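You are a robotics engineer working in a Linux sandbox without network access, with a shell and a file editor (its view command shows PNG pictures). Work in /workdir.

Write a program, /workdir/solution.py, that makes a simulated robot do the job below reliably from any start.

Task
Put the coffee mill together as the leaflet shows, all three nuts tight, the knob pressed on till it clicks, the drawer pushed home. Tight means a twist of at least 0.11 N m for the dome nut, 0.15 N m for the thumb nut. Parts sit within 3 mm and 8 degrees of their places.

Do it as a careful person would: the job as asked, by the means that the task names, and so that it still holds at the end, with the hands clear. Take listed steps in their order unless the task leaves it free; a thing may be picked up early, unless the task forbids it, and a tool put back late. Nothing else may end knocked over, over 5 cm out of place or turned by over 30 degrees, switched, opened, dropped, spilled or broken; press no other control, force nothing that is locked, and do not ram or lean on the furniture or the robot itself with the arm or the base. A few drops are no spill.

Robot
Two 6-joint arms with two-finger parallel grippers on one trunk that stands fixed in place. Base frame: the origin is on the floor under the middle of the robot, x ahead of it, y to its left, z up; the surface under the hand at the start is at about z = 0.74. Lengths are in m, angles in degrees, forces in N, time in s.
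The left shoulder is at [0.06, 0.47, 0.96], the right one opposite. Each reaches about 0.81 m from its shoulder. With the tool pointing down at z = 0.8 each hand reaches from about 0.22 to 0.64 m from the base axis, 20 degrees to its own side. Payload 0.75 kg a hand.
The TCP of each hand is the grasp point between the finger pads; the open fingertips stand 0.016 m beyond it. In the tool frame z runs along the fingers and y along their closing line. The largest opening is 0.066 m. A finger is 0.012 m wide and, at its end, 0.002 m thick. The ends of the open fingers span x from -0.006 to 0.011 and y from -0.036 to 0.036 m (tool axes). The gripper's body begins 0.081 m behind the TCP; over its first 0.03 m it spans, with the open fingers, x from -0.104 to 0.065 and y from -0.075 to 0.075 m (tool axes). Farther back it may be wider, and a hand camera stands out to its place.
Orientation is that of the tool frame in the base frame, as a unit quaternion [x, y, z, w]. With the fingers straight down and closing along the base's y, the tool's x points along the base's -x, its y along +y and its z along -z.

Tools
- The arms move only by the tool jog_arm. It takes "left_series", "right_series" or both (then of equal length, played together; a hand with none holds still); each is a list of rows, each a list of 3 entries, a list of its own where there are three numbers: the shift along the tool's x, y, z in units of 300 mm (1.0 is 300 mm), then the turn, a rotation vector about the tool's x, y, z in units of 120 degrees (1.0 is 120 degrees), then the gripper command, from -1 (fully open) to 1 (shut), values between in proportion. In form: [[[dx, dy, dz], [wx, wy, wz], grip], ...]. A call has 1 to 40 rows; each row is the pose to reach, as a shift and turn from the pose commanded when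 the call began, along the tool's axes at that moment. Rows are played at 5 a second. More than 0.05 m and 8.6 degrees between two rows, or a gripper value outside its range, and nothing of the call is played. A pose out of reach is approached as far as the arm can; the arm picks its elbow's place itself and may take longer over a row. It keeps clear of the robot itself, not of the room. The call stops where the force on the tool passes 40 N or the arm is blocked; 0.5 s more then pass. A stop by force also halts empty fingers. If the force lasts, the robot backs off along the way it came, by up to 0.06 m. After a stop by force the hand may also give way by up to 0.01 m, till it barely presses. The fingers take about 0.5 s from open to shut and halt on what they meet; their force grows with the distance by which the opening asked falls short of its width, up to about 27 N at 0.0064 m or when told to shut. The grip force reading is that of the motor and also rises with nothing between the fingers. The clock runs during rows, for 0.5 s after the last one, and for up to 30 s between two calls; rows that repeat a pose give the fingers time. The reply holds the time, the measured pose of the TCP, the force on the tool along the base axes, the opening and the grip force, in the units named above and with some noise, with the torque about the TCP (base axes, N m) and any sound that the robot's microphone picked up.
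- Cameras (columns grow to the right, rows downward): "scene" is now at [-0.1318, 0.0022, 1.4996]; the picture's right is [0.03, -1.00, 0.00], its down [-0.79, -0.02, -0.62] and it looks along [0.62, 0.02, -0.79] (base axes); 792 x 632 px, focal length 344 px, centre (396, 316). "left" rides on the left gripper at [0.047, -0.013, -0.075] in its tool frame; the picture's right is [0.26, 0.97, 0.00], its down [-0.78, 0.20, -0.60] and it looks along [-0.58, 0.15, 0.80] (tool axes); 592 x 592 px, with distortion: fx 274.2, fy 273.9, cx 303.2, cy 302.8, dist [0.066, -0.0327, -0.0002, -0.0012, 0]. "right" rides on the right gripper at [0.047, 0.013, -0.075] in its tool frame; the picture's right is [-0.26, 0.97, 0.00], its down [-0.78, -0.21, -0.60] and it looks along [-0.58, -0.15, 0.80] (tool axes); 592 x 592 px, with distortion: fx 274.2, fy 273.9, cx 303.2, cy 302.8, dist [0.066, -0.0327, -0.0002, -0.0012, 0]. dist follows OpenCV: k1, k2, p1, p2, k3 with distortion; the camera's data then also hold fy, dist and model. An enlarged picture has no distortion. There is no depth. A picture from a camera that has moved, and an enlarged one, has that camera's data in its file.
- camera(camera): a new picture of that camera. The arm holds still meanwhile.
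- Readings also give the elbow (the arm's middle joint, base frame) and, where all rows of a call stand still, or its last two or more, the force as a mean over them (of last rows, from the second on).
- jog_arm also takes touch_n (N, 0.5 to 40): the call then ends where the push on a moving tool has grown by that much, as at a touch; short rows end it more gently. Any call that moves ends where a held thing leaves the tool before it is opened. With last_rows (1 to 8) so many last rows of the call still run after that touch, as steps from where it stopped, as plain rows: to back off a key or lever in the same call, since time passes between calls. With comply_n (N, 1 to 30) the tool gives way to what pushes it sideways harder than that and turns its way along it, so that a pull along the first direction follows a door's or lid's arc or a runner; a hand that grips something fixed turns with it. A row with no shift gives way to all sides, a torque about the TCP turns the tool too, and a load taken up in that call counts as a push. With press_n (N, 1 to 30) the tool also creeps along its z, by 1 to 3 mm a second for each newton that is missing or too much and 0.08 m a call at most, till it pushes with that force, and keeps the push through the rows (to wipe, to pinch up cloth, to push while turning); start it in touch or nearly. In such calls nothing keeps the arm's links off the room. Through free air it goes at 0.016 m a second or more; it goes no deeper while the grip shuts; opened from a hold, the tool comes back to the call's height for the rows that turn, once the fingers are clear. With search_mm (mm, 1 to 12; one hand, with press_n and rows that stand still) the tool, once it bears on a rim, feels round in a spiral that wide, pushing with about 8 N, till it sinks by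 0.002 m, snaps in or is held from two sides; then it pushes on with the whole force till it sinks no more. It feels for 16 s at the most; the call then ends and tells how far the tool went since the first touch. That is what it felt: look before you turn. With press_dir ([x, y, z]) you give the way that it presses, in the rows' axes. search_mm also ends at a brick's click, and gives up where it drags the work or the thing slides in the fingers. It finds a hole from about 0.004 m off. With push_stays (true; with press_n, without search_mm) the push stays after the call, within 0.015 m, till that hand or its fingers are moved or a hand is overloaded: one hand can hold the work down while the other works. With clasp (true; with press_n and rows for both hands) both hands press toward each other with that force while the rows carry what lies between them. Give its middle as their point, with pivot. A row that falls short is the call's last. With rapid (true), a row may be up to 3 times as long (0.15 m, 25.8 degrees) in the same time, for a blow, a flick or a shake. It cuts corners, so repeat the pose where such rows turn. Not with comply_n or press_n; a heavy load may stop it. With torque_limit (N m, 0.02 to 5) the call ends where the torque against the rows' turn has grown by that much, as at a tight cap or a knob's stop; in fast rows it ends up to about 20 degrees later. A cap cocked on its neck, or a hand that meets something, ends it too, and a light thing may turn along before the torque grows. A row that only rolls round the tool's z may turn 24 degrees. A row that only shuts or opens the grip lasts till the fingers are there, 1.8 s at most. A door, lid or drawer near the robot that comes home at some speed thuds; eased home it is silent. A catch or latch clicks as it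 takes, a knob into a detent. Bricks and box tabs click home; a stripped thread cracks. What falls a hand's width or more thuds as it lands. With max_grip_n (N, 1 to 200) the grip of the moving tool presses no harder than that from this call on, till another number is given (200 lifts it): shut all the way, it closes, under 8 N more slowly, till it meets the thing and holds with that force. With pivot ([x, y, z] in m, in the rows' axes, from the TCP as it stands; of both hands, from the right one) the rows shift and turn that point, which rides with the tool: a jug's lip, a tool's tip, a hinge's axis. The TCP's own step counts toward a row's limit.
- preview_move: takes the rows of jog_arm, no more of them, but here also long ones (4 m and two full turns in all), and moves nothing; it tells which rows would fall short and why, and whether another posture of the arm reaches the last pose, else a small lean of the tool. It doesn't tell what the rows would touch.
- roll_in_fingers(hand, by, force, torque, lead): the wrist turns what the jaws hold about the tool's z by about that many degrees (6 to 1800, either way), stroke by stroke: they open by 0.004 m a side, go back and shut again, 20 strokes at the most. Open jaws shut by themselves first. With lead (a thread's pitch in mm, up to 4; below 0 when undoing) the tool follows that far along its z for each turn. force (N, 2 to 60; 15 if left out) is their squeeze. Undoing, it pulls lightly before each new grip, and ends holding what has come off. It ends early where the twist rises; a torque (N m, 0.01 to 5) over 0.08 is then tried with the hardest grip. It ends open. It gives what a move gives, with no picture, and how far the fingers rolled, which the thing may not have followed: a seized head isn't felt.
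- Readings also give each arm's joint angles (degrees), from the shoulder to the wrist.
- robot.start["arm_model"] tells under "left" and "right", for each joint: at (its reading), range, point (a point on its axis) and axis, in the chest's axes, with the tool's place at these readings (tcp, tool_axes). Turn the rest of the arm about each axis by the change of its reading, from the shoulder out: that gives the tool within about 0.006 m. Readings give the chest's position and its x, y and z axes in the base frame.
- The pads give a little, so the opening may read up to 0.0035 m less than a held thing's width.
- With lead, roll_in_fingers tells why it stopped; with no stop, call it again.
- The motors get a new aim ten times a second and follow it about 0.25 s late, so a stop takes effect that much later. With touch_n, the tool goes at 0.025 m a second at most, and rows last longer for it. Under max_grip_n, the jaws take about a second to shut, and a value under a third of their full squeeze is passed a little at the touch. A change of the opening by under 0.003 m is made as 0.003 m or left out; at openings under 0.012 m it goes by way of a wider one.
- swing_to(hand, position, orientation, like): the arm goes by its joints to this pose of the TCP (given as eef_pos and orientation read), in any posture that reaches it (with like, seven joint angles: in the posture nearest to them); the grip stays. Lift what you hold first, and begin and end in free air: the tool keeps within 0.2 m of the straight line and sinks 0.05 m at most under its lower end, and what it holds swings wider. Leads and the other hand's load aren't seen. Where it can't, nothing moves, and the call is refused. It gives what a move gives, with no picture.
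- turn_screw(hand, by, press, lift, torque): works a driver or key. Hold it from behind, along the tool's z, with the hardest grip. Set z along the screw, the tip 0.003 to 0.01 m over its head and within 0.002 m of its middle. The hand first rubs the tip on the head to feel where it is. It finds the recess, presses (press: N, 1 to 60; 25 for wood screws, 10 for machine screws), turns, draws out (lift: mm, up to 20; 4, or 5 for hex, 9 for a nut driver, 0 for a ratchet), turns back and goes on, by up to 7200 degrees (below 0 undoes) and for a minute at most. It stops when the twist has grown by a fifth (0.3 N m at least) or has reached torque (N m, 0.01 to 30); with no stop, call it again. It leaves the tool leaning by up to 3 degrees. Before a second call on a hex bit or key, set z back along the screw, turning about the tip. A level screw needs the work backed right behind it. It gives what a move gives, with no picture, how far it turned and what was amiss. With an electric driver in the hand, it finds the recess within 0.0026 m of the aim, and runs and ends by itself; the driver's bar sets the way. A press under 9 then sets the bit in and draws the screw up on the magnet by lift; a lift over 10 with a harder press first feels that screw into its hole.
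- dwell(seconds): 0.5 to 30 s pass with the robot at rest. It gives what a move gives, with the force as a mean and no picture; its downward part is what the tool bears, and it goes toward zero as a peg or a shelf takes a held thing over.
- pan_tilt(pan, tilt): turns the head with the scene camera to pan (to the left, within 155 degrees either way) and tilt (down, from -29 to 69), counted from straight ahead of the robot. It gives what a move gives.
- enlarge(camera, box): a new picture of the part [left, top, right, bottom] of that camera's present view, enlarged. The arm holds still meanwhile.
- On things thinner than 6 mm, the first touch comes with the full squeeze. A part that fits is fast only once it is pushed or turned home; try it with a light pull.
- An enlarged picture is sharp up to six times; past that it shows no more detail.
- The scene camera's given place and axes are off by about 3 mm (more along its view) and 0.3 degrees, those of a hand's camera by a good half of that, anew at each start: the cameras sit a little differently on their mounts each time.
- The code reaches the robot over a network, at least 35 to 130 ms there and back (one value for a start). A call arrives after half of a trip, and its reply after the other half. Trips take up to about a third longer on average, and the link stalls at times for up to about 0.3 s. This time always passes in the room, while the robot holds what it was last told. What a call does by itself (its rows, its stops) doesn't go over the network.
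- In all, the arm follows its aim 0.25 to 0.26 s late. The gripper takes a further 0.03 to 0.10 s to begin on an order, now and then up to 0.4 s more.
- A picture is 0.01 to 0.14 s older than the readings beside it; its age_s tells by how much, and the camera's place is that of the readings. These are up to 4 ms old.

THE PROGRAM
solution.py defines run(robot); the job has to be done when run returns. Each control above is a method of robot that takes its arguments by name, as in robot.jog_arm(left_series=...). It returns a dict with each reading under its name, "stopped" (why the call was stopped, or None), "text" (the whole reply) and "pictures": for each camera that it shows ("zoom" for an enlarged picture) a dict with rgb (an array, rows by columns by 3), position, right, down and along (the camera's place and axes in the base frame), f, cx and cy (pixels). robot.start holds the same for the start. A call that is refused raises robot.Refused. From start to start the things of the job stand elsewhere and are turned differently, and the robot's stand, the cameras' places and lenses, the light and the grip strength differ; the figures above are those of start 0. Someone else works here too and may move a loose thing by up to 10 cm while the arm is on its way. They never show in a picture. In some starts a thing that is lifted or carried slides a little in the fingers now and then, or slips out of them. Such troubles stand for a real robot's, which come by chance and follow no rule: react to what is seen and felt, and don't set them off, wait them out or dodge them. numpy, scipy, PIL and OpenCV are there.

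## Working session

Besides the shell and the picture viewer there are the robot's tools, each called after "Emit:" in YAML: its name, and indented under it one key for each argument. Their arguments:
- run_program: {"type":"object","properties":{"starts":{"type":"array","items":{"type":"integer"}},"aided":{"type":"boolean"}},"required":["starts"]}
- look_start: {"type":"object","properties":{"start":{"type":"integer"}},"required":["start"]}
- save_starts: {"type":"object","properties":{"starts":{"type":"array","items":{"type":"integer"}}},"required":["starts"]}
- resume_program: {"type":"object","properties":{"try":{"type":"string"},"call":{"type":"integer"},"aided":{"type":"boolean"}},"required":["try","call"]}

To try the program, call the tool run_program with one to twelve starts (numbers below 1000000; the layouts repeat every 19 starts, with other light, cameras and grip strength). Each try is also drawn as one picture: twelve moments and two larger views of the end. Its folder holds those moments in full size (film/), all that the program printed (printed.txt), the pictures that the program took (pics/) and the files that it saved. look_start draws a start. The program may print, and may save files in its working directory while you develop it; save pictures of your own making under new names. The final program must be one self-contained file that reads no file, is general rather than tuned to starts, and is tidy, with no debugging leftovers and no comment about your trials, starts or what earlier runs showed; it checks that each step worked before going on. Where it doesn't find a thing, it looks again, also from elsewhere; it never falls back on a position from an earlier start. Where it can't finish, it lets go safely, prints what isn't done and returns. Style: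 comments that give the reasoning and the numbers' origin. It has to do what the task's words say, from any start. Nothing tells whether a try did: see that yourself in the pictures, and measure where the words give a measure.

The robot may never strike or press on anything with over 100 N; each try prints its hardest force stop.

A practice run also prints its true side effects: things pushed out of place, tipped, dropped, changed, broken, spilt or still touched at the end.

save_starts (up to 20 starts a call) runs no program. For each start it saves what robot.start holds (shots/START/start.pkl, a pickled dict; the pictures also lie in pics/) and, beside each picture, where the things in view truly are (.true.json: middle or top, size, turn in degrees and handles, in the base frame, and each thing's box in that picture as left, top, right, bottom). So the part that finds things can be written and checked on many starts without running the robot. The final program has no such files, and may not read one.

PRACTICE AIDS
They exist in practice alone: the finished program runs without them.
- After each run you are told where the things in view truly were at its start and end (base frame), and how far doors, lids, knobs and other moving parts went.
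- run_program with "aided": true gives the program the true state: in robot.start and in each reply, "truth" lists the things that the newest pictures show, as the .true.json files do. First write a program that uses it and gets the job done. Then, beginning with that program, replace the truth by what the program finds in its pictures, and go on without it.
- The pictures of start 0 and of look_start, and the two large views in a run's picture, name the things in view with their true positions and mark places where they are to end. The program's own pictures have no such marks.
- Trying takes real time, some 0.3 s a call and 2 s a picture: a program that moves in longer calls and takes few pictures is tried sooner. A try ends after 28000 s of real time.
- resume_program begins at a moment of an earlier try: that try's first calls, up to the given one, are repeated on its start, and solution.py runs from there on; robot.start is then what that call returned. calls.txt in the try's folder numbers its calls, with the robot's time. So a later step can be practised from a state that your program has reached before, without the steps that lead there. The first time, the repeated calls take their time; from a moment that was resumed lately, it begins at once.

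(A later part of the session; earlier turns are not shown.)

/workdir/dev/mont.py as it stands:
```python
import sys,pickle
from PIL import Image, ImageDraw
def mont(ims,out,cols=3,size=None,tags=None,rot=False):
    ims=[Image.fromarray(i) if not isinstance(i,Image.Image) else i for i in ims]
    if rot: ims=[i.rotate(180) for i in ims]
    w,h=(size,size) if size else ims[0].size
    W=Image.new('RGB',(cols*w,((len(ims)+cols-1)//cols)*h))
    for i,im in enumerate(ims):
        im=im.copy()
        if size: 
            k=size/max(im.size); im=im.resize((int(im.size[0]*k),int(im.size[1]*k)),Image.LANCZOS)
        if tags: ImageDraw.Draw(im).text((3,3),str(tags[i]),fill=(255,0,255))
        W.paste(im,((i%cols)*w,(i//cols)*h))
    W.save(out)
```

Emit:
run_program:
  starts: [13]
  aided: true

```text
start 13: the program ran to its end; ended at 150 s after 152 calls; force stops 0; side effects: none; picture: runs/014_start13/film.png
truly, at the start (base frame, m): mill case middle [0.532, 0.061, 0.786], turned 110.0 degrees; cone burr middle [0.355, 0.385, 0.796], turned -128.0 degrees; ring burr middle [0.503, 0.295, 0.751], turned 54.0 degrees; bean hopper middle [0.556, -0.238, 0.759], turned 93.0 degrees; shaft bush middle [0.401, 0.224, 0.749], turned -12.0 degrees; burr spring middle [0.332, 0.202, 0.748], turned -173.0 degrees; thrust collar middle [0.596, -0.089, 0.744], turned -17.0 degrees; mill crank middle [0.51, -0.405, 0.752], turned -50.0 degrees; grounds drawer middle [0.341, 0.071, 0.76], turned 22.0 degrees; thumb nut middle [0.468, 0.195, 0.751], turned -174.0 degrees; thumb nut middle [0.283, -0.178, 0.751], turned 89.0 degrees; dome nut middle [0.333, -0.137, 0.748], turned -27.0 degrees; crank knob middle [0.412, -0.156, 0.753], turned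 -130.0 degrees; parts block middle [0.5, 0.44, 0.752], turned -90.0 degrees; coffee mill leaflet middle [0.795, 0.064, 0.873], turned -84.0 degrees
truly, at the end (base frame, m): mill case middle [0.532, 0.061, 0.786], turned 110.0 degrees; cone burr middle [0.355, 0.385, 0.796], turned -128.0 degrees; ring burr middle [0.503, 0.295, 0.751], turned 54.0 degrees; bean hopper middle [0.556, -0.238, 0.759], turned 93.0 degrees; shaft bush middle [0.401, 0.224, 0.749], turned -12.0 degrees; burr spring middle [0.332, 0.202, 0.748], turned -173.0 degrees; thrust collar middle [0.596, -0.089, 0.744], turned -17.0 degrees; mill crank middle [0.51, -0.405, 0.752], turned -50.0 degrees; grounds drawer middle [0.341, 0.071, 0.76], turned 22.0 degrees; thumb nut middle [0.468, 0.195, 0.751], turned -174.0 degrees; thumb nut middle [0.283, -0.178, 0.751], turned 89.0 degrees; dome nut middle [0.333, -0.137, 0.748], turned -27.0 degrees; crank knob middle [0.412, -0.156, 0.753], turned -130.0 degrees; parts block middle [0.5, 0.44, 0.752], turned -90.0 degrees
left 0 0
 r [-1.4 -1.7 -1.3 -2.2 -2.  -2.3 -1.  -1.7 -1.3 -1.1 -1.6 -1.2 -0.9 -0.8]
 t [-2.  -1.6 -1.5 -1.4 -1.4 -1.4 -1.4 -1.4 -1.1 -1.1 -1.2 -1.2 -1.3 -1.3]
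 dz [2.1 4.  1.2 3.5 3.2 4.1 2.1 3.9 2.4 1.9 3.8 1.7 3.8]
left 1 1
 r [ 0.1 -1.2 -0.3 -0.7  0.5  0.1  0.1  1.   0.1 -0.8 -0.2  0.1  0.  -0.3]
 t [ 0.   0.1  0.4  0.3  0.1  0.3  0.3  0.1 -0.9 -1.  -0.8 -1.  -1.  -0.8]
 dz [1.3 3.8 1.5 6.2 2.5 2.6 4.1 0.6 1.7 3.4 4.7 2.3 0.8]
left 2 2
 r [ 1.5  1.2  0.6 -1.4 -1.1 -0.7 -0.3 -0.6  0.7  0.9  0.8  0.5 -0.7  0.2]
 t [-0.2 -0.3 -0.1 -0.3 -0.4 -0.5 -0.6 -0.5 -0.4 -0.4 -0.3 -0.3  0.4  0.7]
 dz [0.8 2.5 1.  4.6 4.5 3.1 1.1 7.1 2.6 3.6 0.3 0.7 4.6]
left 3 1
 r [ 0.2 -0.3 -1.6 -0.2  0.  -1.  -1.   0.3 -0.3 -0.2 -0.4  0.6  1.   0.7]
 t [-0.  -0.2 -0.6 -0.6 -0.5 -0.5 -0.3 -0.3 -0.3 -0.1 -0.1 -0.   0.  -0.1]
 dz [0.7 1.8 4.6 2.4 0.5 3.  4.3 2.5 3.1 2.7 3.9 2.5 2.5]
left 4 1
 r [-3.4 -3.2 -1.6 -1.2 -0.5 -1.   0.3  0.7  1.   0.8 -0.1 -0.5 -0.7 -0.3]
 t [-1.  -1.1 -0.9 -0.9 -0.   0.4  0.4  0.5  0.4  0.5  0.6  0.3  0.4  0.2]
 dz [2.5 3.2 3.6 2.9 4.2 3.1 2.8 3.3 3.2 1.4 2.6 3.1 2.6]
right 0 0
 r [-0.5 -1.1 -1.  -1.  -0.5 -1.7 -0.8 -0.7 -1.2 -2.3 -2.5 -2.4 -2.4 -1.3]
 t [0.7 0.8 0.4 0.4 0.7 0.8 0.5 0.8 0.7 0.7 0.7 0.8 1.  0.7]
 dz [2.5 3.6 3.1 3.9 0.5 4.8 3.5 0.3 1.8 3.2 2.5 3.2 4.6]
right 1 1
 r [ 0.2 -0.5 -0.7  0.1  0.5 -0.6  0.1  0.4  0.6 -0.5 -0.   0.1  0.2 -0.1]
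 t [0.3 0.2 0.1 0.  0.2 0.4 0.3 0.6 0.1 0.2 0.1 0.3 0.1 0.2]
 dz [1.5 3.4 5.7 3.7 0.9 5.7 2.4 2.6 1.1 3.3 3.1 2.5 2.2]
right 2 2
 r [-0.2 -1.8 -0.8  0.1 -0.   0.1 -0.2 -0.   1.2 -0.   0.1 -0.4  0.2 -0.3]
 t [ 0.3  0.7  0.5  0.6  0.7  0.2 -0.5 -0.4 -0.5 -0.1 -0.5 -0.5 -0.5 -0.3]
 dz [1.7 7.6 4.2 2.7 3.8 2.2 2.8 4.7 0.4 3.1 2.  3.3 0.7]
right 3 1
 r [-0.4 -1.1 -1.5  0.3  0.3 -0.6 -0.6 -1.4 -0.4  0.4 -0.5  0.5  0.8 -0.5]
 t [ 0.4  0.6  0.6  0.2 -0.1  0.   0.  -0.  -0.3  0.1 -0.1 -0.2 -0.3 -0.1]
 dz [2.3 3.6 6.6 1.2 1.5 3.1 2.  4.7 3.8 1.4 3.3 3.1 2.5]
right 4 1
 r [-1.5 -2.5 -2.6 -1.2 -0.5  0.2 -0.3  0.6  0.7  0.3  0.3 -0.6 -0.8 -0.3]
 t [ 0.7  0.6  0.5  0.3 -0.1 -0.3 -0.1 -0.1 -0.1  0.2 -0.1  0.1 -0.  -0.2]
 dz [2.  1.7 2.9 3.3 2.6 3.3 2.6 3.1 3.9 3.4 2.4 2.5 2.8]
```

```bash
cd /workdir
cat > dev/t.py <<'E'
exec(open('/workdir/dev/viz.py').read())
from PIL import Image
fs=['011_zoom','012_zoom','018_zoom','019_zoom','020_zoom','026_zoom','027_zoom','028_zoom']
mont([Image.open(f'runs/005_start0/pics/{f}.png') for f in fs],'dev/m0.png',4,480,tags=fs,rot=True)
import json
for s in (0,1,4,16):
    for c in ('scene','left','right'):
        for t in json.load(open(f'shots/{s}/pics/000_{c}.true.json')):
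            if 'leaf' in t['name']: print(s,t)
E
python dev/t.py
```

```text
Traceback (most recent call last):
  File "/workdir/dev/t.py", line 9, in <module>
    if 'leaf' in t['name']: print(s,t)
                 ~^^^^^^^^
TypeError: string indices must be integers, not 'str'
```

View /workdir/dev/m0.png

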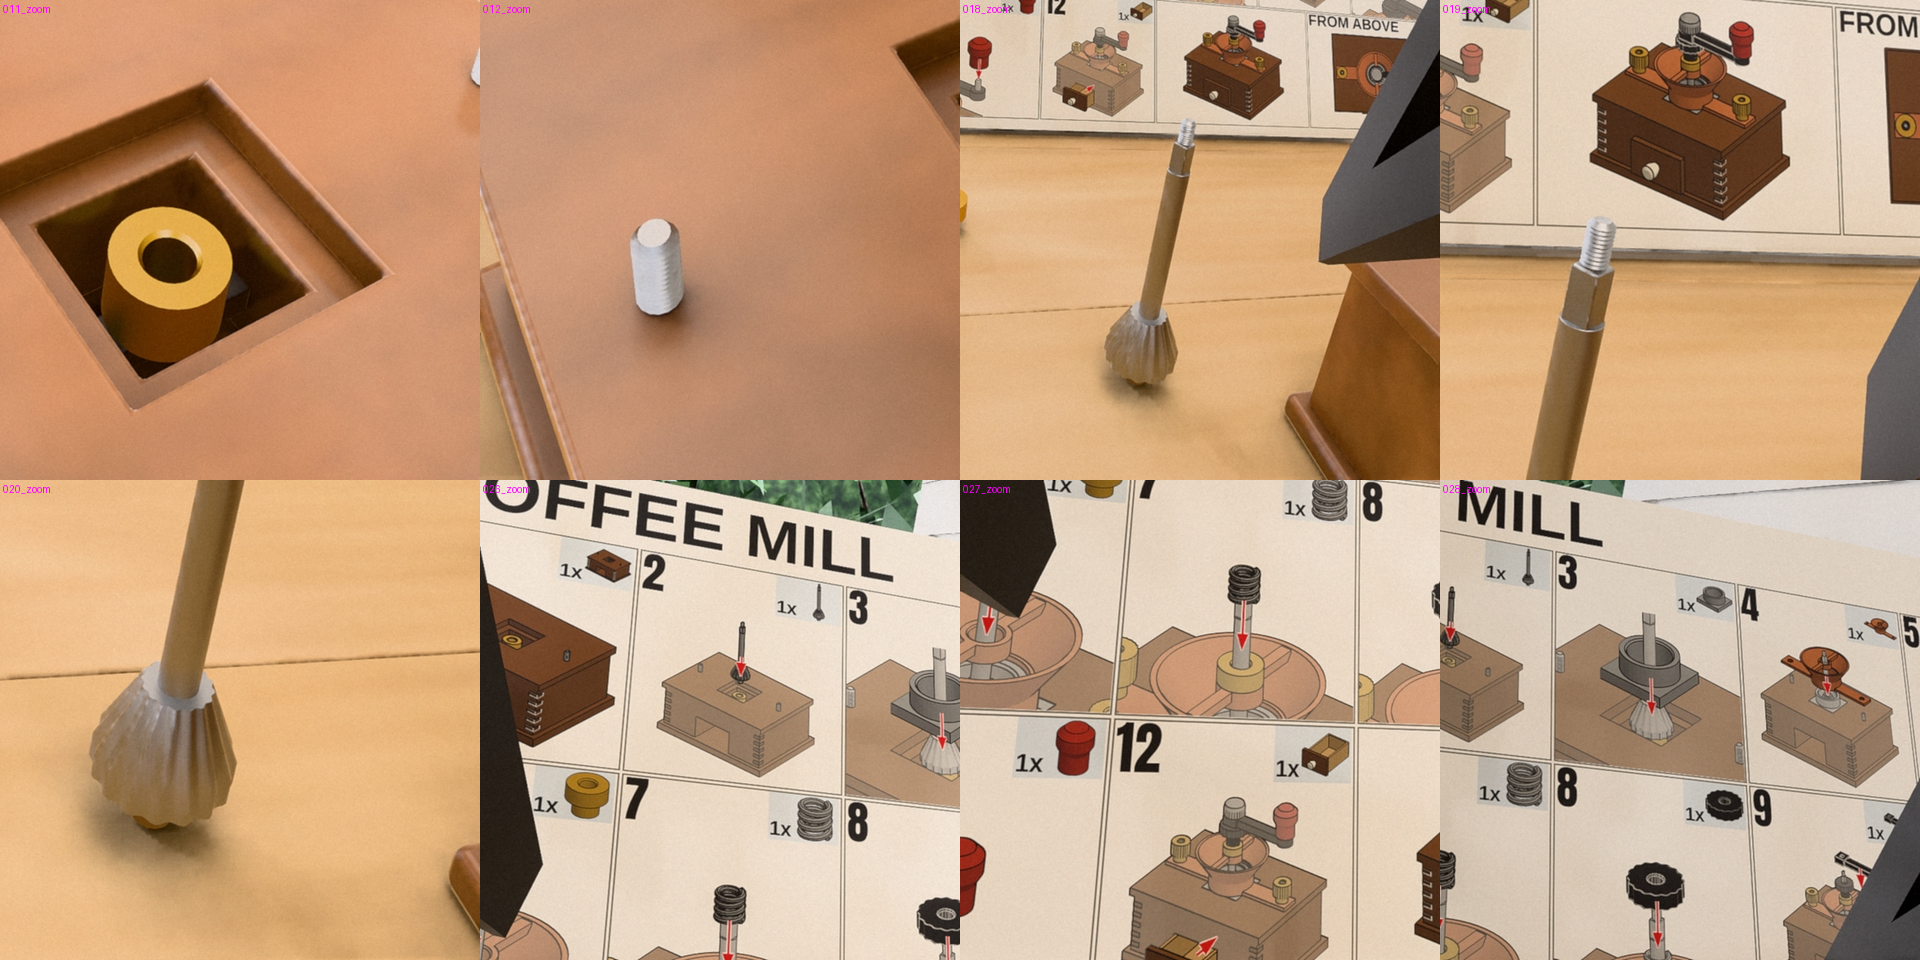

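```bash
cd /workdir; ls; ls dev src runs; cat src/a_geom.py
```

```text
dev
pics
runs
shots
solution.py
src
start0
dev:
base.py
caseP.pkl
e1.py
e2.py
e3.py
e4.py
e5.pkl
e5.py
e6.py
e7.py
e8.py
e9.py
f1.pkl
f1.py
f2.py
f3.py
f4.pkl
f4.py
f5.py
f6.py
f7.py
f8.py
f9.py
g1.py
g2.py
h1.py
h2.py
m0.png
m1.png
mont.py
t.py
viz.py
z0.pkl

runs:
002_start0
003_start0
004_start0
005_start0
006_start0
006_start2
006_start7
007_start0
008_start0
009_start0
010_start0
011_start8
012_start8
013_start8
014_start13

src:
a_geom.py
b_arm.py
c_vision.py
import cv2
import numpy as np
from scipy.optimize import least_squares
from scipy.spatial import ConvexHull
from scipy.spatial.transform import Rotation

MM = 0.001
DEG = np.pi / 180
UP = np.array([0.0, 0.0, 1.0])


# ---------------------------------------------------------------- geometry

def rot(vector):
    """Rotation matrix of a rotation vector."""
    return cv2.Rodrigues(np.asarray(vector, float))[0]


def rotvec(matrix):
    return Rotation.from_matrix(matrix[:3, :3]).as_rotvec()


def pose(rotation=None, position=(0, 0, 0)):
    out = np.eye(4)
    if rotation is not None:
        out[:3, :3] = rotation[:3, :3]
    out[:3, 3] = position
    return out


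def shift(x=0.0, y=0.0, z=0.0):
    return pose(None, (x, y, z))


def spin(x=0.0, y=0.0, z=0.0):
    return pose(rot((x, y, z)))


def twist(six):
    """Pose from three shifts and a rotation vector."""
    return pose(rot(six[3:6]), six[:3])


def inv(p):
    return pose(p[:3, :3].T, -p[:3, :3].T @ p[:3, 3])


def carry(p, points):
    return np.asarray(points) @ p[:3, :3].T + p[:3, 3]


def nudged(p, six):
    """The pose shifted, and turned about its own origin, along the base axes."""
    return pose(rot(six[3:6]) @ p[:3, :3], p[:3, 3] + six[:3])


def offset(a, b):
    """The six numbers that nudge pose a into pose b."""
    return np.r_[b[:3, 3] - a[:3, 3], rotvec(b[:3, :3] @ a[:3, :3].T)]


def norm(v):
    return float(np.linalg.norm(v))


def unit(v):
    return np.asarray(v, float) / max(norm(v), 1e-12)


def wrap(angle, period=2 * np.pi):
    return (angle + period / 2) % period - period / 2


def yaw_of(p):
    return float(np.arctan2(p[1, 0], p[0, 0]))


def standing(x, y, z, yaw=0.0):
    return shift(x, y, z) @ spin(z=yaw)
```

```bash
cd /workdir; cat src/b_arm.py; cat src/c_vision.py
```

```text
# ---------------------------------------------------------------- arms

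class Linkage:
    """Kinematics of one arm: waist, shoulder, elbow and a ball wrist (roll, pitch, roll)."""

    JOINTS = [0, 1, 3, 4, 5, 6]  # the third of the seven readings is a dummy

    def __init__(self, model, chest):
        at = np.array(model["at"]) * DEG
        points = np.array(model["point"]) + chest
        self.shoulder = points[1]
        self.upper = norm(points[3] - points[1])
        self.fore = norm(points[5] - points[3])
        self.hand = norm(np.array(model["tcp"]) + chest - points[5])
        # The upper arm is cranked forward by this angle.
        self.crank = np.arctan2(norm((points[3] - points[1])[:2]), (points[3] - points[1])[2]) - at[1]
        # The left arm counts its turning joints the other way round.
        way = np.sign(model["axis"][0][2])
        self.signs = np.array([way, 1, 1, way, 1, way])
        self.limits = np.array(model["range"])[self.JOINTS].T * DEG

    def frames(self, q):
        """Elbow, wrist and tool pose."""
        q = q * self.signs
        waist = rot((0, 0, q[0]))
        elbow = self.shoulder + waist @ rot((0, q[1] + self.crank, 0))[:, 2] * self.upper
        fore = waist @ rot((0, q[1] + q[2], 0))
        wrist = elbow + fore[:, 2] * self.fore
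        tool = fore @ rot((0, 0, q[3])) @ rot((0, q[4], 0)) @ rot((0, 0, q[5]))
        return elbow, wrist, pose(tool, wrist + tool[:, 2] * self.hand)

    def forward(self, q):
        return self.frames(q)[2]

    def inverse(self, tool):
        """Joint angles with the elbow up and the forearm least rolled, or None out of reach."""
        x, y, z = tool[:3, 3] - tool[:3, 2] * self.hand - self.shoulder
        span = np.sqrt(x * x + y * y + z * z)
        if not 0.1 < span < self.upper + self.fore:
            return None
        lift = np.arccos((self.upper ** 2 + span ** 2 - self.fore ** 2) / (2 * self.upper * span))
        bend = np.arccos((span ** 2 - self.upper ** 2 - self.fore ** 2) / (2 * self.upper * self.fore))
        waist, shoulder = np.arctan2(y, x), np.arctan2(np.hypot(x, y), z) - lift - self.crank
        elbow = bend + self.crank
        rest = (rot((0, 0, waist)) @ rot((0, shoulder + elbow, 0))).T @ tool[:3, :3]
        roll = wrap(np.arctan2(rest[1, 2], rest[0, 2]), np.pi)
        rest = rot((0, 0, -roll)) @ rest
        pitch, turn = np.arctan2(rest[0, 2], rest[2, 2]), np.arctan2(rest[1, 0], rest[1, 1])
        return np.array([waist, shoulder, elbow, roll, pitch, turn]) * self.signs

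    def margin(self, q):
        """How far the posture is from the joints' ends, a stretched elbow and a straight wrist."""
        return min((q - self.limits[0]).min(), (self.limits[1] - q).min(), q[2] - self.crank - 8 * DEG,
                   q[4] - 12 * DEG, 168 * DEG - q[2], 88 * DEG - abs(q[3]))


class Trouble(Exception):
    """A step went wrong in a way that another look and another try may mend."""


class Arm:
    """One arm. Poses and joint angles are the true ones, as far as the calibration knows them."""

    ROW_SHIFT, ROW_TURN = 0.045, 8 * DEG  # just under the robot's limits for one row
    OPEN = 0.066
    # Waist, forearm roll and wrist roll stand still in a descent. They break loose only once
    # the command leads by this much (measured by stepping each joint).
    STICKING = np.array([0.16, 0, 0, 0.25, 0.25, 0.25]) * DEG

    def __init__(self, robot, side):
        start = robot.start
        self.robot, self.side = robot, side
        self.links = Linkage(start["arm_model"][side], np.array(start["chest position"]))
        self.zero = np.zeros(6)  # true joint angles less the read ones
        self.note(start)
        self.command, self.opening = self.read.copy(), self.OPEN
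        self.given_mount = self.mount = inv(self.read) @ Picture(start["pictures"][side]).given

    def note(self, reply):
        side = self.side
        self.read = pose(Rotation.from_quat(reply[side + "_orientation"]).as_matrix(), reply[side + "_eef_pos"])
        self.joints = np.array(reply[side + "_joint angles"])[Linkage.JOINTS] * DEG
        self.gap, self.force = reply[side + "_finger_gap"], np.array(reply[side + "_wrist_force"])
        self.torque = np.array(reply[side + "_torque"])
        self.stopped, self.text = reply["stopped"], reply["text"]

    def correction(self, joints, zero):
        """What turns a pose as read into the true one."""
        return self.links.forward(joints + zero) @ inv(self.links.forward(joints))

    @property
    def tool(self):
        return self.correction(self.joints, self.zero) @ self.read

    @property
    def posture(self):
        exact = self.links.inverse(self.tool)
        rough = self.joints + self.zero
        return exact if exact is not None and np.abs(exact - rough).max() < DEG else rough

    def reach(self, tool):
        """The posture for a tool pose if it is a comfortable one, else None."""
        q = self.links.inverse(tool)
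        return q if q is not None and self.links.margin(q - self.zero) > 0 else None

    # -------- plain moves

    def play(self, commands, **options):
        """Send commanded poses, adding rows where a step is too long. Tells whether all were played."""
        poses = []
        for goal in commands:
            last = poses[-1] if poses else self.command
            step = offset(last, goal)
            n = int(max(norm(step[:3]) / self.ROW_SHIFT, norm(step[3:]) / self.ROW_TURN)) + 1
            poses += [nudged(last, step * (k + 1) / n) for k in range(n)]
        grip = float(np.clip(1 - 2 * self.opening / self.OPEN, -1, 1))
        for first in range(0, len(poses), 40):
            batch = poses[first:first + 40]
            moves = [inv(self.command) @ p for p in batch]
            rows = [[(m[:3, 3] / 0.3).tolist(), (rotvec(m) / (120 * DEG)).tolist(), grip] for m in moves]
            self.note(self.robot.jog_arm(**{self.side + "_series": rows}, **options))
            self.command = batch[-1]
            if self.stopped or "out of reach" in self.text:
                self.command = self.read.copy()
                return False
        return True

    def commanded(self, q):
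        return self.links.forward(q - self.zero)

    def follow(self, postures, speed=0.2):
        """Pass through the postures, setting off and arriving gently: the soft joints would swing."""
        postures = np.array([self.posture, *postures])
        poses = [self.links.forward(q) for q in postures]
        steps = [offset(a, b) for a, b in zip(poses, poses[1:])]
        # A turn of one radian takes as long as 0.3 m of way.
        length = np.r_[0, np.cumsum([max(norm(s[:3]), 0.3 * norm(s[3:]), 1e-6) for s in steps])]
        rows = int(length[-1] / speed * 5) + 4
        pace = np.minimum(np.minimum(np.arange(rows) + 1, rows - np.arange(rows) - 0.5), 3.5)
        marks = np.cumsum(pace) / pace.sum() * length[-1]
        path = np.array([np.interp(marks, length, joint) for joint in postures.T]).T
        return self.play([self.commanded(q) for q in path])

    def set_opening(self, opening, **options):
        self.opening = opening
        self.play([self.command], **options)

    # -------- exact moves

    def lead(self):
        """How far the command is ahead of each joint."""
        q = self.links.inverse(self.command)
        return np.zeros(6) if q is None else np.clip(q + self.zero - self.posture, -3 * DEG, 3 * DEG)

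    def miss(self, goal, point):
        """What is missing for a point of the tool to be where it is at the goal."""
        return carry(goal, point) - carry(self.tool, point)

    def step(self, goal, point=(0, 0, 0), way=-UP, square=False, rows=3):
        """One slow step along way that puts a point of the tool on its place at the goal.

        Shoulder and elbow stick so much that a change of their direction costs up to 15 mm. They
        therefore only ever go on along way, with the lead that they have. The sideways miss is
        mended by the waist and by a slight nod of the wrist. With square, the rolls are set too."""
        here, now, lead = self.tool, self.posture, self.lead()
        miss = self.miss(goal, point)
        ahead, squared = self.links.inverse(shift(*(way * max(miss @ way, MM))) @ here), self.links.inverse(goal)
        if ahead is None or squared is None:
            raise Trouble(f"the {self.side} hand cannot reach there")
        change = np.zeros(6)
        if square:
            rolls = (squared - ahead) * [0, 0, 0, 1, 0, 1]
            change = np.where(np.abs(rolls) > 0.15 * DEG, rolls, 0)
        means = np.array([ahead - now, *np.eye(6)[[0, 4]] * 0.1 * DEG])
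        start, *ends = (carry(self.links.forward(now + change + m), point) for m in (0, *means))
        effects, miss = (np.array(ends) - start).T, miss + carry(self.links.forward(now), point) - start
        shares = np.linalg.solve(effects, miss)
        if shares[0] < 0:
            across = np.eye(3) - np.outer(way, way)
            shares = np.r_[0, np.linalg.lstsq(across @ effects[:, 1:], across @ miss, rcond=None)[0]]
        change = change + shares @ means
        end = change + np.where(self.STICKING > 0, 0, lead)
        extra = np.where(np.abs(change) > self.STICKING / 6, np.sign(change), 0) * self.STICKING
        path = [lead + (end + extra - lead) * np.sin(np.pi / 2 * (k + 1) / rows) for k in range(rows)]
        return self.play([self.commanded(now + q) for q in path + [end + extra, end]])


# ---------------------------------------------------------------- shapes

class Shape:
    """Wire model of a thing: its edges, and convex solids that tell what it hides.

    The builders take millimetres; everything is kept in metres."""

    def __init__(self, step=1.0):
        self.step = step
        self.points = np.zeros((0, 3))
        self.tangents = np.zeros((0, 3))
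        self.frusta = []
        self.solids = []
        self.corners = np.zeros((0, 3))

    def _add(self, points, tangents):
        self.points = np.vstack([self.points, points * MM])
        self.tangents = np.vstack([self.tangents, tangents])
        return self

    def line(self, a, b):
        a, b = np.array(a, float), np.array(b, float)
        n = max(2, int(norm(b - a) / self.step))
        t = (np.arange(n)[:, None] + 0.5) / n
        return self._add(a + t * (b - a), np.tile(unit(b - a), (n, 1)))

    def loop(self, corners):
        for a, b in zip(corners, corners[1:] + corners[:1]):
            self.line(a, b)
        return self

    def rectangle(self, x0, x1, y0, y1, z):
        return self.loop([(x0, y0, z), (x1, y0, z), (x1, y1, z), (x0, y1, z)])

    def circle(self, radius, z, at=(0, 0)):
        a = np.linspace(0, 2 * np.pi, max(16, int(2 * np.pi * radius / self.step)), endpoint=False)
        ring = np.c_[at[0] + radius * np.cos(a), at[1] + radius * np.sin(a), np.full_like(a, z)]
        return self._add(ring, np.c_[-np.sin(a), np.cos(a), 0 * a])

    def solid(self, corners):
        corners = np.array(corners, float) * MM
        self.solids.append(np.unique(ConvexHull(corners).equations.round(6), axis=0))
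        self.corners = np.vstack([self.corners, corners])
        return self

    def block(self, x0, x1, y0, y1, z0, z1):
        return self.solid([(x, y, z) for x in (x0, x1) for y in (y0, y1) for z in (z0, z1)])

    def box(self, x0, x1, y0, y1, z0, z1):
        self.rectangle(x0, x1, y0, y1, z0).rectangle(x0, x1, y0, y1, z1)
        for x in (x0, x1):
            for y in (y0, y1):
                self.line((x, y, z0), (x, y, z1))
        return self.block(x0, x1, y0, y1, z0, z1)

    def drum(self, r0, z0, r1, z1, at=(0, 0), rims=(True, True)):
        """A cylinder or a cut cone about a line along z."""
        for radius, z, drawn in ((r0, z0, rims[0]), (r1, z1, rims[1])):
            if drawn:
                self.circle(radius, z, at)
        self.frusta.append(np.array([r0, z0, r1, z1, *at]) * MM)
        a = np.linspace(0, 2 * np.pi, 20, endpoint=False)
        return self.solid([(at[0] + r * np.cos(t), at[1] + r * np.sin(t), z)
                           for r, z in ((r0, z0), (r1, z1)) for t in a])

    def outline(self, eye):
        """Points and tangents of the edges, with the flanks of round parts as seen from eye."""
        points, tangents = [self.points], [self.tangents]
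        for r0, z0, r1, z1, x, y in self.frusta:
            dx, dy = eye[0] - x, eye[1] - y
            cosine = (r0 + (r1 - r0) * (eye[2] - z0) / (z1 - z0)) / max(np.hypot(dx, dy), 1e-9)
            if abs(cosine) < 1:
                n = max(2, int((z1 - z0) / (self.step * MM)))
                t = (np.arange(n)[:, None] + 0.5) / n
                for a in np.arctan2(dy, dx) + np.array([-1, 1]) * np.arccos(cosine):
                    low = np.array([x + r0 * np.cos(a), y + r0 * np.sin(a), z0])
                    high = np.array([x + r1 * np.cos(a), y + r1 * np.sin(a), z1])
                    points.append(low + t * (high - low))
                    tangents.append(np.tile(unit(high - low), (n, 1)))
        return np.vstack(points), np.vstack(tangents)

    def hides(self, eye, points, margin=-0.15 * MM):
        """Which points lie behind one of the solids, grown by margin, as seen from eye."""
        hidden = np.zeros(len(points), bool)
        for planes in self.solids:
            outside = planes[:, :3] @ eye + planes[:, 3] - margin
            rate = (points - eye) @ planes[:, :3].T
            t = -outside / np.where(np.abs(rate) < 1e-12, 1e-12, rate)
            enter = np.where(rate < 0, t, 0).max(1)
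            leave = np.where(rate >= 0, t, 1).min(1)
            hidden |= enter < np.minimum(leave, 1)
        return hidden


# ---------------------------------------------------------------- pictures

class Picture:
    """A picture without distortion, with the camera's pose as it was given."""

    def __init__(self, data):
        self.rgb = np.ascontiguousarray(data["rgb"])
        self.f, self.centre = data["f"], np.array([data["cx"], data["cy"]], float)
        if data.get("dist") is not None:
            lens = np.array([[self.f, 0, self.centre[0]], [0, data["fy"], self.centre[1]], [0, 0, 1]])
            ideal = np.array([[self.f, 0, self.centre[0]], [0, self.f, self.centre[1]], [0, 0, 1]])
            self.rgb = cv2.undistort(self.rgb, lens, np.array(data["dist"]), None, ideal)
        # The given centre counts from the picture's corner, array indices from the first pixel's middle.
        self.centre = self.centre - 0.5
        axes = np.array([data["right"], data["down"], data["along"]]).T
        self.given = pose(Rotation.from_matrix(axes).as_matrix(), data["position"])
        self.size = np.array(self.rgb.shape[1::-1])
        self._slopes = self._maps = None

    def pixels(self, points):
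        """Pixels of points that are given in the camera's frame."""
        return self.f * points[..., :2] / np.maximum(points[..., 2:], 1e-3) + self.centre

    def rays(self, pixels):
        flat = (np.asarray(pixels, float) - self.centre) / self.f
        return np.concatenate([flat, np.ones_like(flat[..., :1])], -1)

    def slopes(self):
        """Colour gradients along x and y, in units of the picture's grain."""
        if self._slopes is None:
            # A logarithm makes an edge in the shade count like one in the light.
            smooth = np.log(cv2.GaussianBlur(self.rgb.astype(np.float32), (0, 0), 1.0) + 25)
            grey = smooth.mean(2, keepdims=True)
            smooth = grey + 1.5 * (smooth - grey)
            gx, gy = cv2.Scharr(smooth, -1, 1, 0) / 32, cv2.Scharr(smooth, -1, 0, 1) / 32
            grain = max(np.median(np.sqrt((gx ** 2 + gy ** 2).sum(2))), 0.004)
            self._slopes = gx / grain, gy / grain
        return self._slopes

    def edge_maps(self, blur):
        """For eight directions, how surely an edge with that normal runs near each pixel."""
        if self._maps is None:
            gx, gy = self.slopes()
            across = [np.sqrt(((gx * np.cos(a) + gy * np.sin(a)) ** 2).sum(2))
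                      for a in np.arange(8, dtype=np.float32) * np.pi / 8]
            net = [np.maximum(across[k] - 1.2 * across[(k + 4) % 8] - 0.7, 0) for k in range(8)]
            self._maps = {0: np.array([n / (n + 3) for n in net], np.float32)}
        if blur not in self._maps:
            disc = cv2.getStructuringElement(cv2.MORPH_ELLIPSE, (2 * (blur // 2) + 1,) * 2)
            self._maps[blur] = np.array([cv2.GaussianBlur(cv2.dilate(m, disc), (0, 0), blur / 2)
                                         for m in self._maps[0]])
        return self._maps[blur]

    def profiles(self, pixels, normals, reach):
        """Edge strength along each normal, in half pixels from -reach to reach."""
        along = np.arange(-reach, reach + 0.25, 0.5)
        tangents = normals[:, ::-1] * [-1, 1]
        total = 0
        for side in (-2, 0, 2):
            at = (pixels + side * tangents)[:, None] + along[None, :, None] * normals[:, None]
            at = at.astype(np.float32)
            gx, gy = (cv2.remap(g, at[..., 0], at[..., 1], cv2.INTER_LINEAR) for g in self.slopes())
            total = total + gx * normals[:, None, :1] + gy * normals[:, None, 1:]
        return along, np.sqrt((total ** 2).sum(2)) / 3


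# ---------------------------------------------------------------- fitting

class Sight:
    """One shape in one picture. place(x) gives the shape's pose in the camera's frame for the
    unknowns x; screens lists (shape, place, margin) of the things that may hide it."""

    def __init__(self, picture, shape, place, screens=(), most=400):
        self.picture, self.shape, self.place, self.screens, self.most = picture, shape, place, screens, most
        self.support = 0.0

    def sample(self, x):
        """Choose the edge points that are in view for the unknowns x."""
        here = self.place(x)
        eye = inv(here)[:3, 3]
        points, tangents = self.shape.outline(eye)
        seen = carry(here, points)
        pixels = self.picture.pixels(seen)
        keep = (seen[:, 2] > 0.02) & (pixels > 4).all(1) & (pixels < self.picture.size - 5).all(1)
        keep[keep] = ~self.shape.hides(eye, points[keep])
        for shape, place, margin in self.screens:
            back = inv(place(x))
            keep[keep] = ~shape.hides(back[:3, 3], carry(back, seen[keep]), margin)
        index = np.flatnonzero(keep)
        # Points closer than 3 px tell the same thing twice.
        length = np.linalg.norm(self.picture.pixels(carry(here, points[index] + tangents[index] * MM))
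                                - pixels[index], axis=1) * self.shape.step
        spacing = max(3.0, length.sum() / self.most)
        count = np.floor(np.cumsum(np.minimum(length / spacing, 1)) + 1e-6)
        index = index[np.diff(count, prepend=0) > 0]
        self.index = index
        self.points, self.tangents = points[index], tangents[index]

    def linearise(self, x, spread):
        """Pixels, normals, and the pixels' change for one spread of each unknown."""
        here = self.place(x)
        pixels = self.picture.pixels(carry(here, self.points))
        along = self.picture.pixels(carry(here, self.points + self.tangents * 1e-4)) - pixels
        normals = along[:, ::-1] * [1, -1] / (np.linalg.norm(along, axis=1, keepdims=True) + 1e-12)
        rates = [self.picture.pixels(carry(self.place(x + 0.01 * step), self.points)) - pixels
                 for step in np.diag(spread)]
        return pixels, normals, np.stack(rates, -1) * 100


def search(sights, x, spread, tries=3000):
    """Coarse fit: draw guesses around x, keep those whose edges meet the picture's, draw closer."""
    rng = np.random.default_rng(0)
    parts = []
    for sight in sights:
        most, sight.most = sight.most, 150
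        sight.sample(x)
        sight.most = most
        if len(sight.points):
            pixels, normals, rates = sight.linearise(x, spread)
            bins = np.round(np.arctan2(normals[:, 1], normals[:, 0]) / (np.pi / 8)).astype(int) % 8
            parts.append((sight.picture, pixels, bins, rates.astype(np.float32)))
    if not parts:
        return x
    moment = sum(np.einsum("nik,nil->kl", r, r) for *_, r in parts) / sum(len(r) for *_, r in parts)
    guesses = rng.normal(size=(tries, len(x))) * 1.2
    first = np.sqrt(np.trace(moment)) / 5
    for blur in [b for b in (16, 8, 4) if b <= 1.5 * first] + [2, 2, 0]:
        score = -0.004 * (guesses ** 2).sum(1)
        for picture, pixels, bins, rates in parts:
            at = np.rint(pixels + np.einsum("nik,gk->gni", rates, guesses.astype(np.float32))).astype(int)
            at = np.clip(at, 0, picture.size - 1)
            score += picture.edge_maps(blur)[bins, at[..., 1], at[..., 0]].sum(1) / sum(len(p[1]) for p in parts)
        best = guesses[np.argsort(-score)[:tries // 30]]
        # New guesses move the edges by about half the blur, and far more in ways that hardly move them.
        scatter = np.linalg.inv(moment * len(x) / max(blur * 0.7, 1.2) ** 2 + np.eye(len(x)) * 4)
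        guesses = np.repeat(best, 30, 0)
        guesses[np.arange(len(guesses)) % 30 > 0] += rng.multivariate_normal(
            np.zeros(len(x)), scatter, len(best) * 29, method="cholesky")
    return x + best[0] * spread


def refine(sights, x, spread, prior=None, reaches=(5, 4, 3, 2, 2, 1.5)):
    """Fine fit: pull each edge point to the likeliest edge on its normal, by robust least squares.
    Returns the unknowns and their covariance, and leaves in each sight the share of its
    points that found an edge."""
    prior = np.zeros(len(x)) if prior is None else prior
    for reach in reaches:
        matrix, vector = np.eye(len(x)), (prior - x) / spread
        for sight in sights:
            sight.sample(x)
            sight.support = 0.0
            if len(sight.points) < 4:
                continue
            pixels, normals, rates = sight.linearise(x, spread)
            along, strength = sight.picture.profiles(pixels, normals, 2 * reach)
            left, middle, right = strength[:, :-2], strength[:, 1:-1], strength[:, 2:]
            merit = np.where((middle >= left) & (middle > right), np.maximum(middle - 1.2, 0), 0)
            merit = merit / (merit + 3) * np.exp(-0.5 * (along[1:-1] / reach) ** 2)
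            pick = (np.arange(len(merit)), merit.argmax(1))
            bend = np.minimum(left[pick] - 2 * middle[pick] + right[pick], -1e-6)
            error = along[1:-1][pick[1]] + np.clip(0.25 * (left[pick] - right[pick]) / bend, -0.3, 0.3)
            weight = merit[pick] / (1 + (2 * error / reach) ** 2)
            sight.support = float(np.mean((merit[pick] > 0.15) & (np.abs(error) < 2)))
            sight.found = pixels + error[:, None] * normals, weight
            # Neighbours err alike, so a point counts as a measure good to only about 3 px.
            rows = np.einsum("ni,nik->nk", normals, rates) / 3
            matrix += rows.T @ (rows * weight[:, None])
            vector += rows.T @ (weight * error / 3)
        x = x + np.linalg.solve(matrix, vector) * spread
    return x, np.linalg.inv(matrix) * np.outer(spread, spread)


def fit(sights, spread):
    spread = np.asarray(spread, float)
    return refine(sights, search(sights, np.zeros(len(spread)), spread), spread)
```

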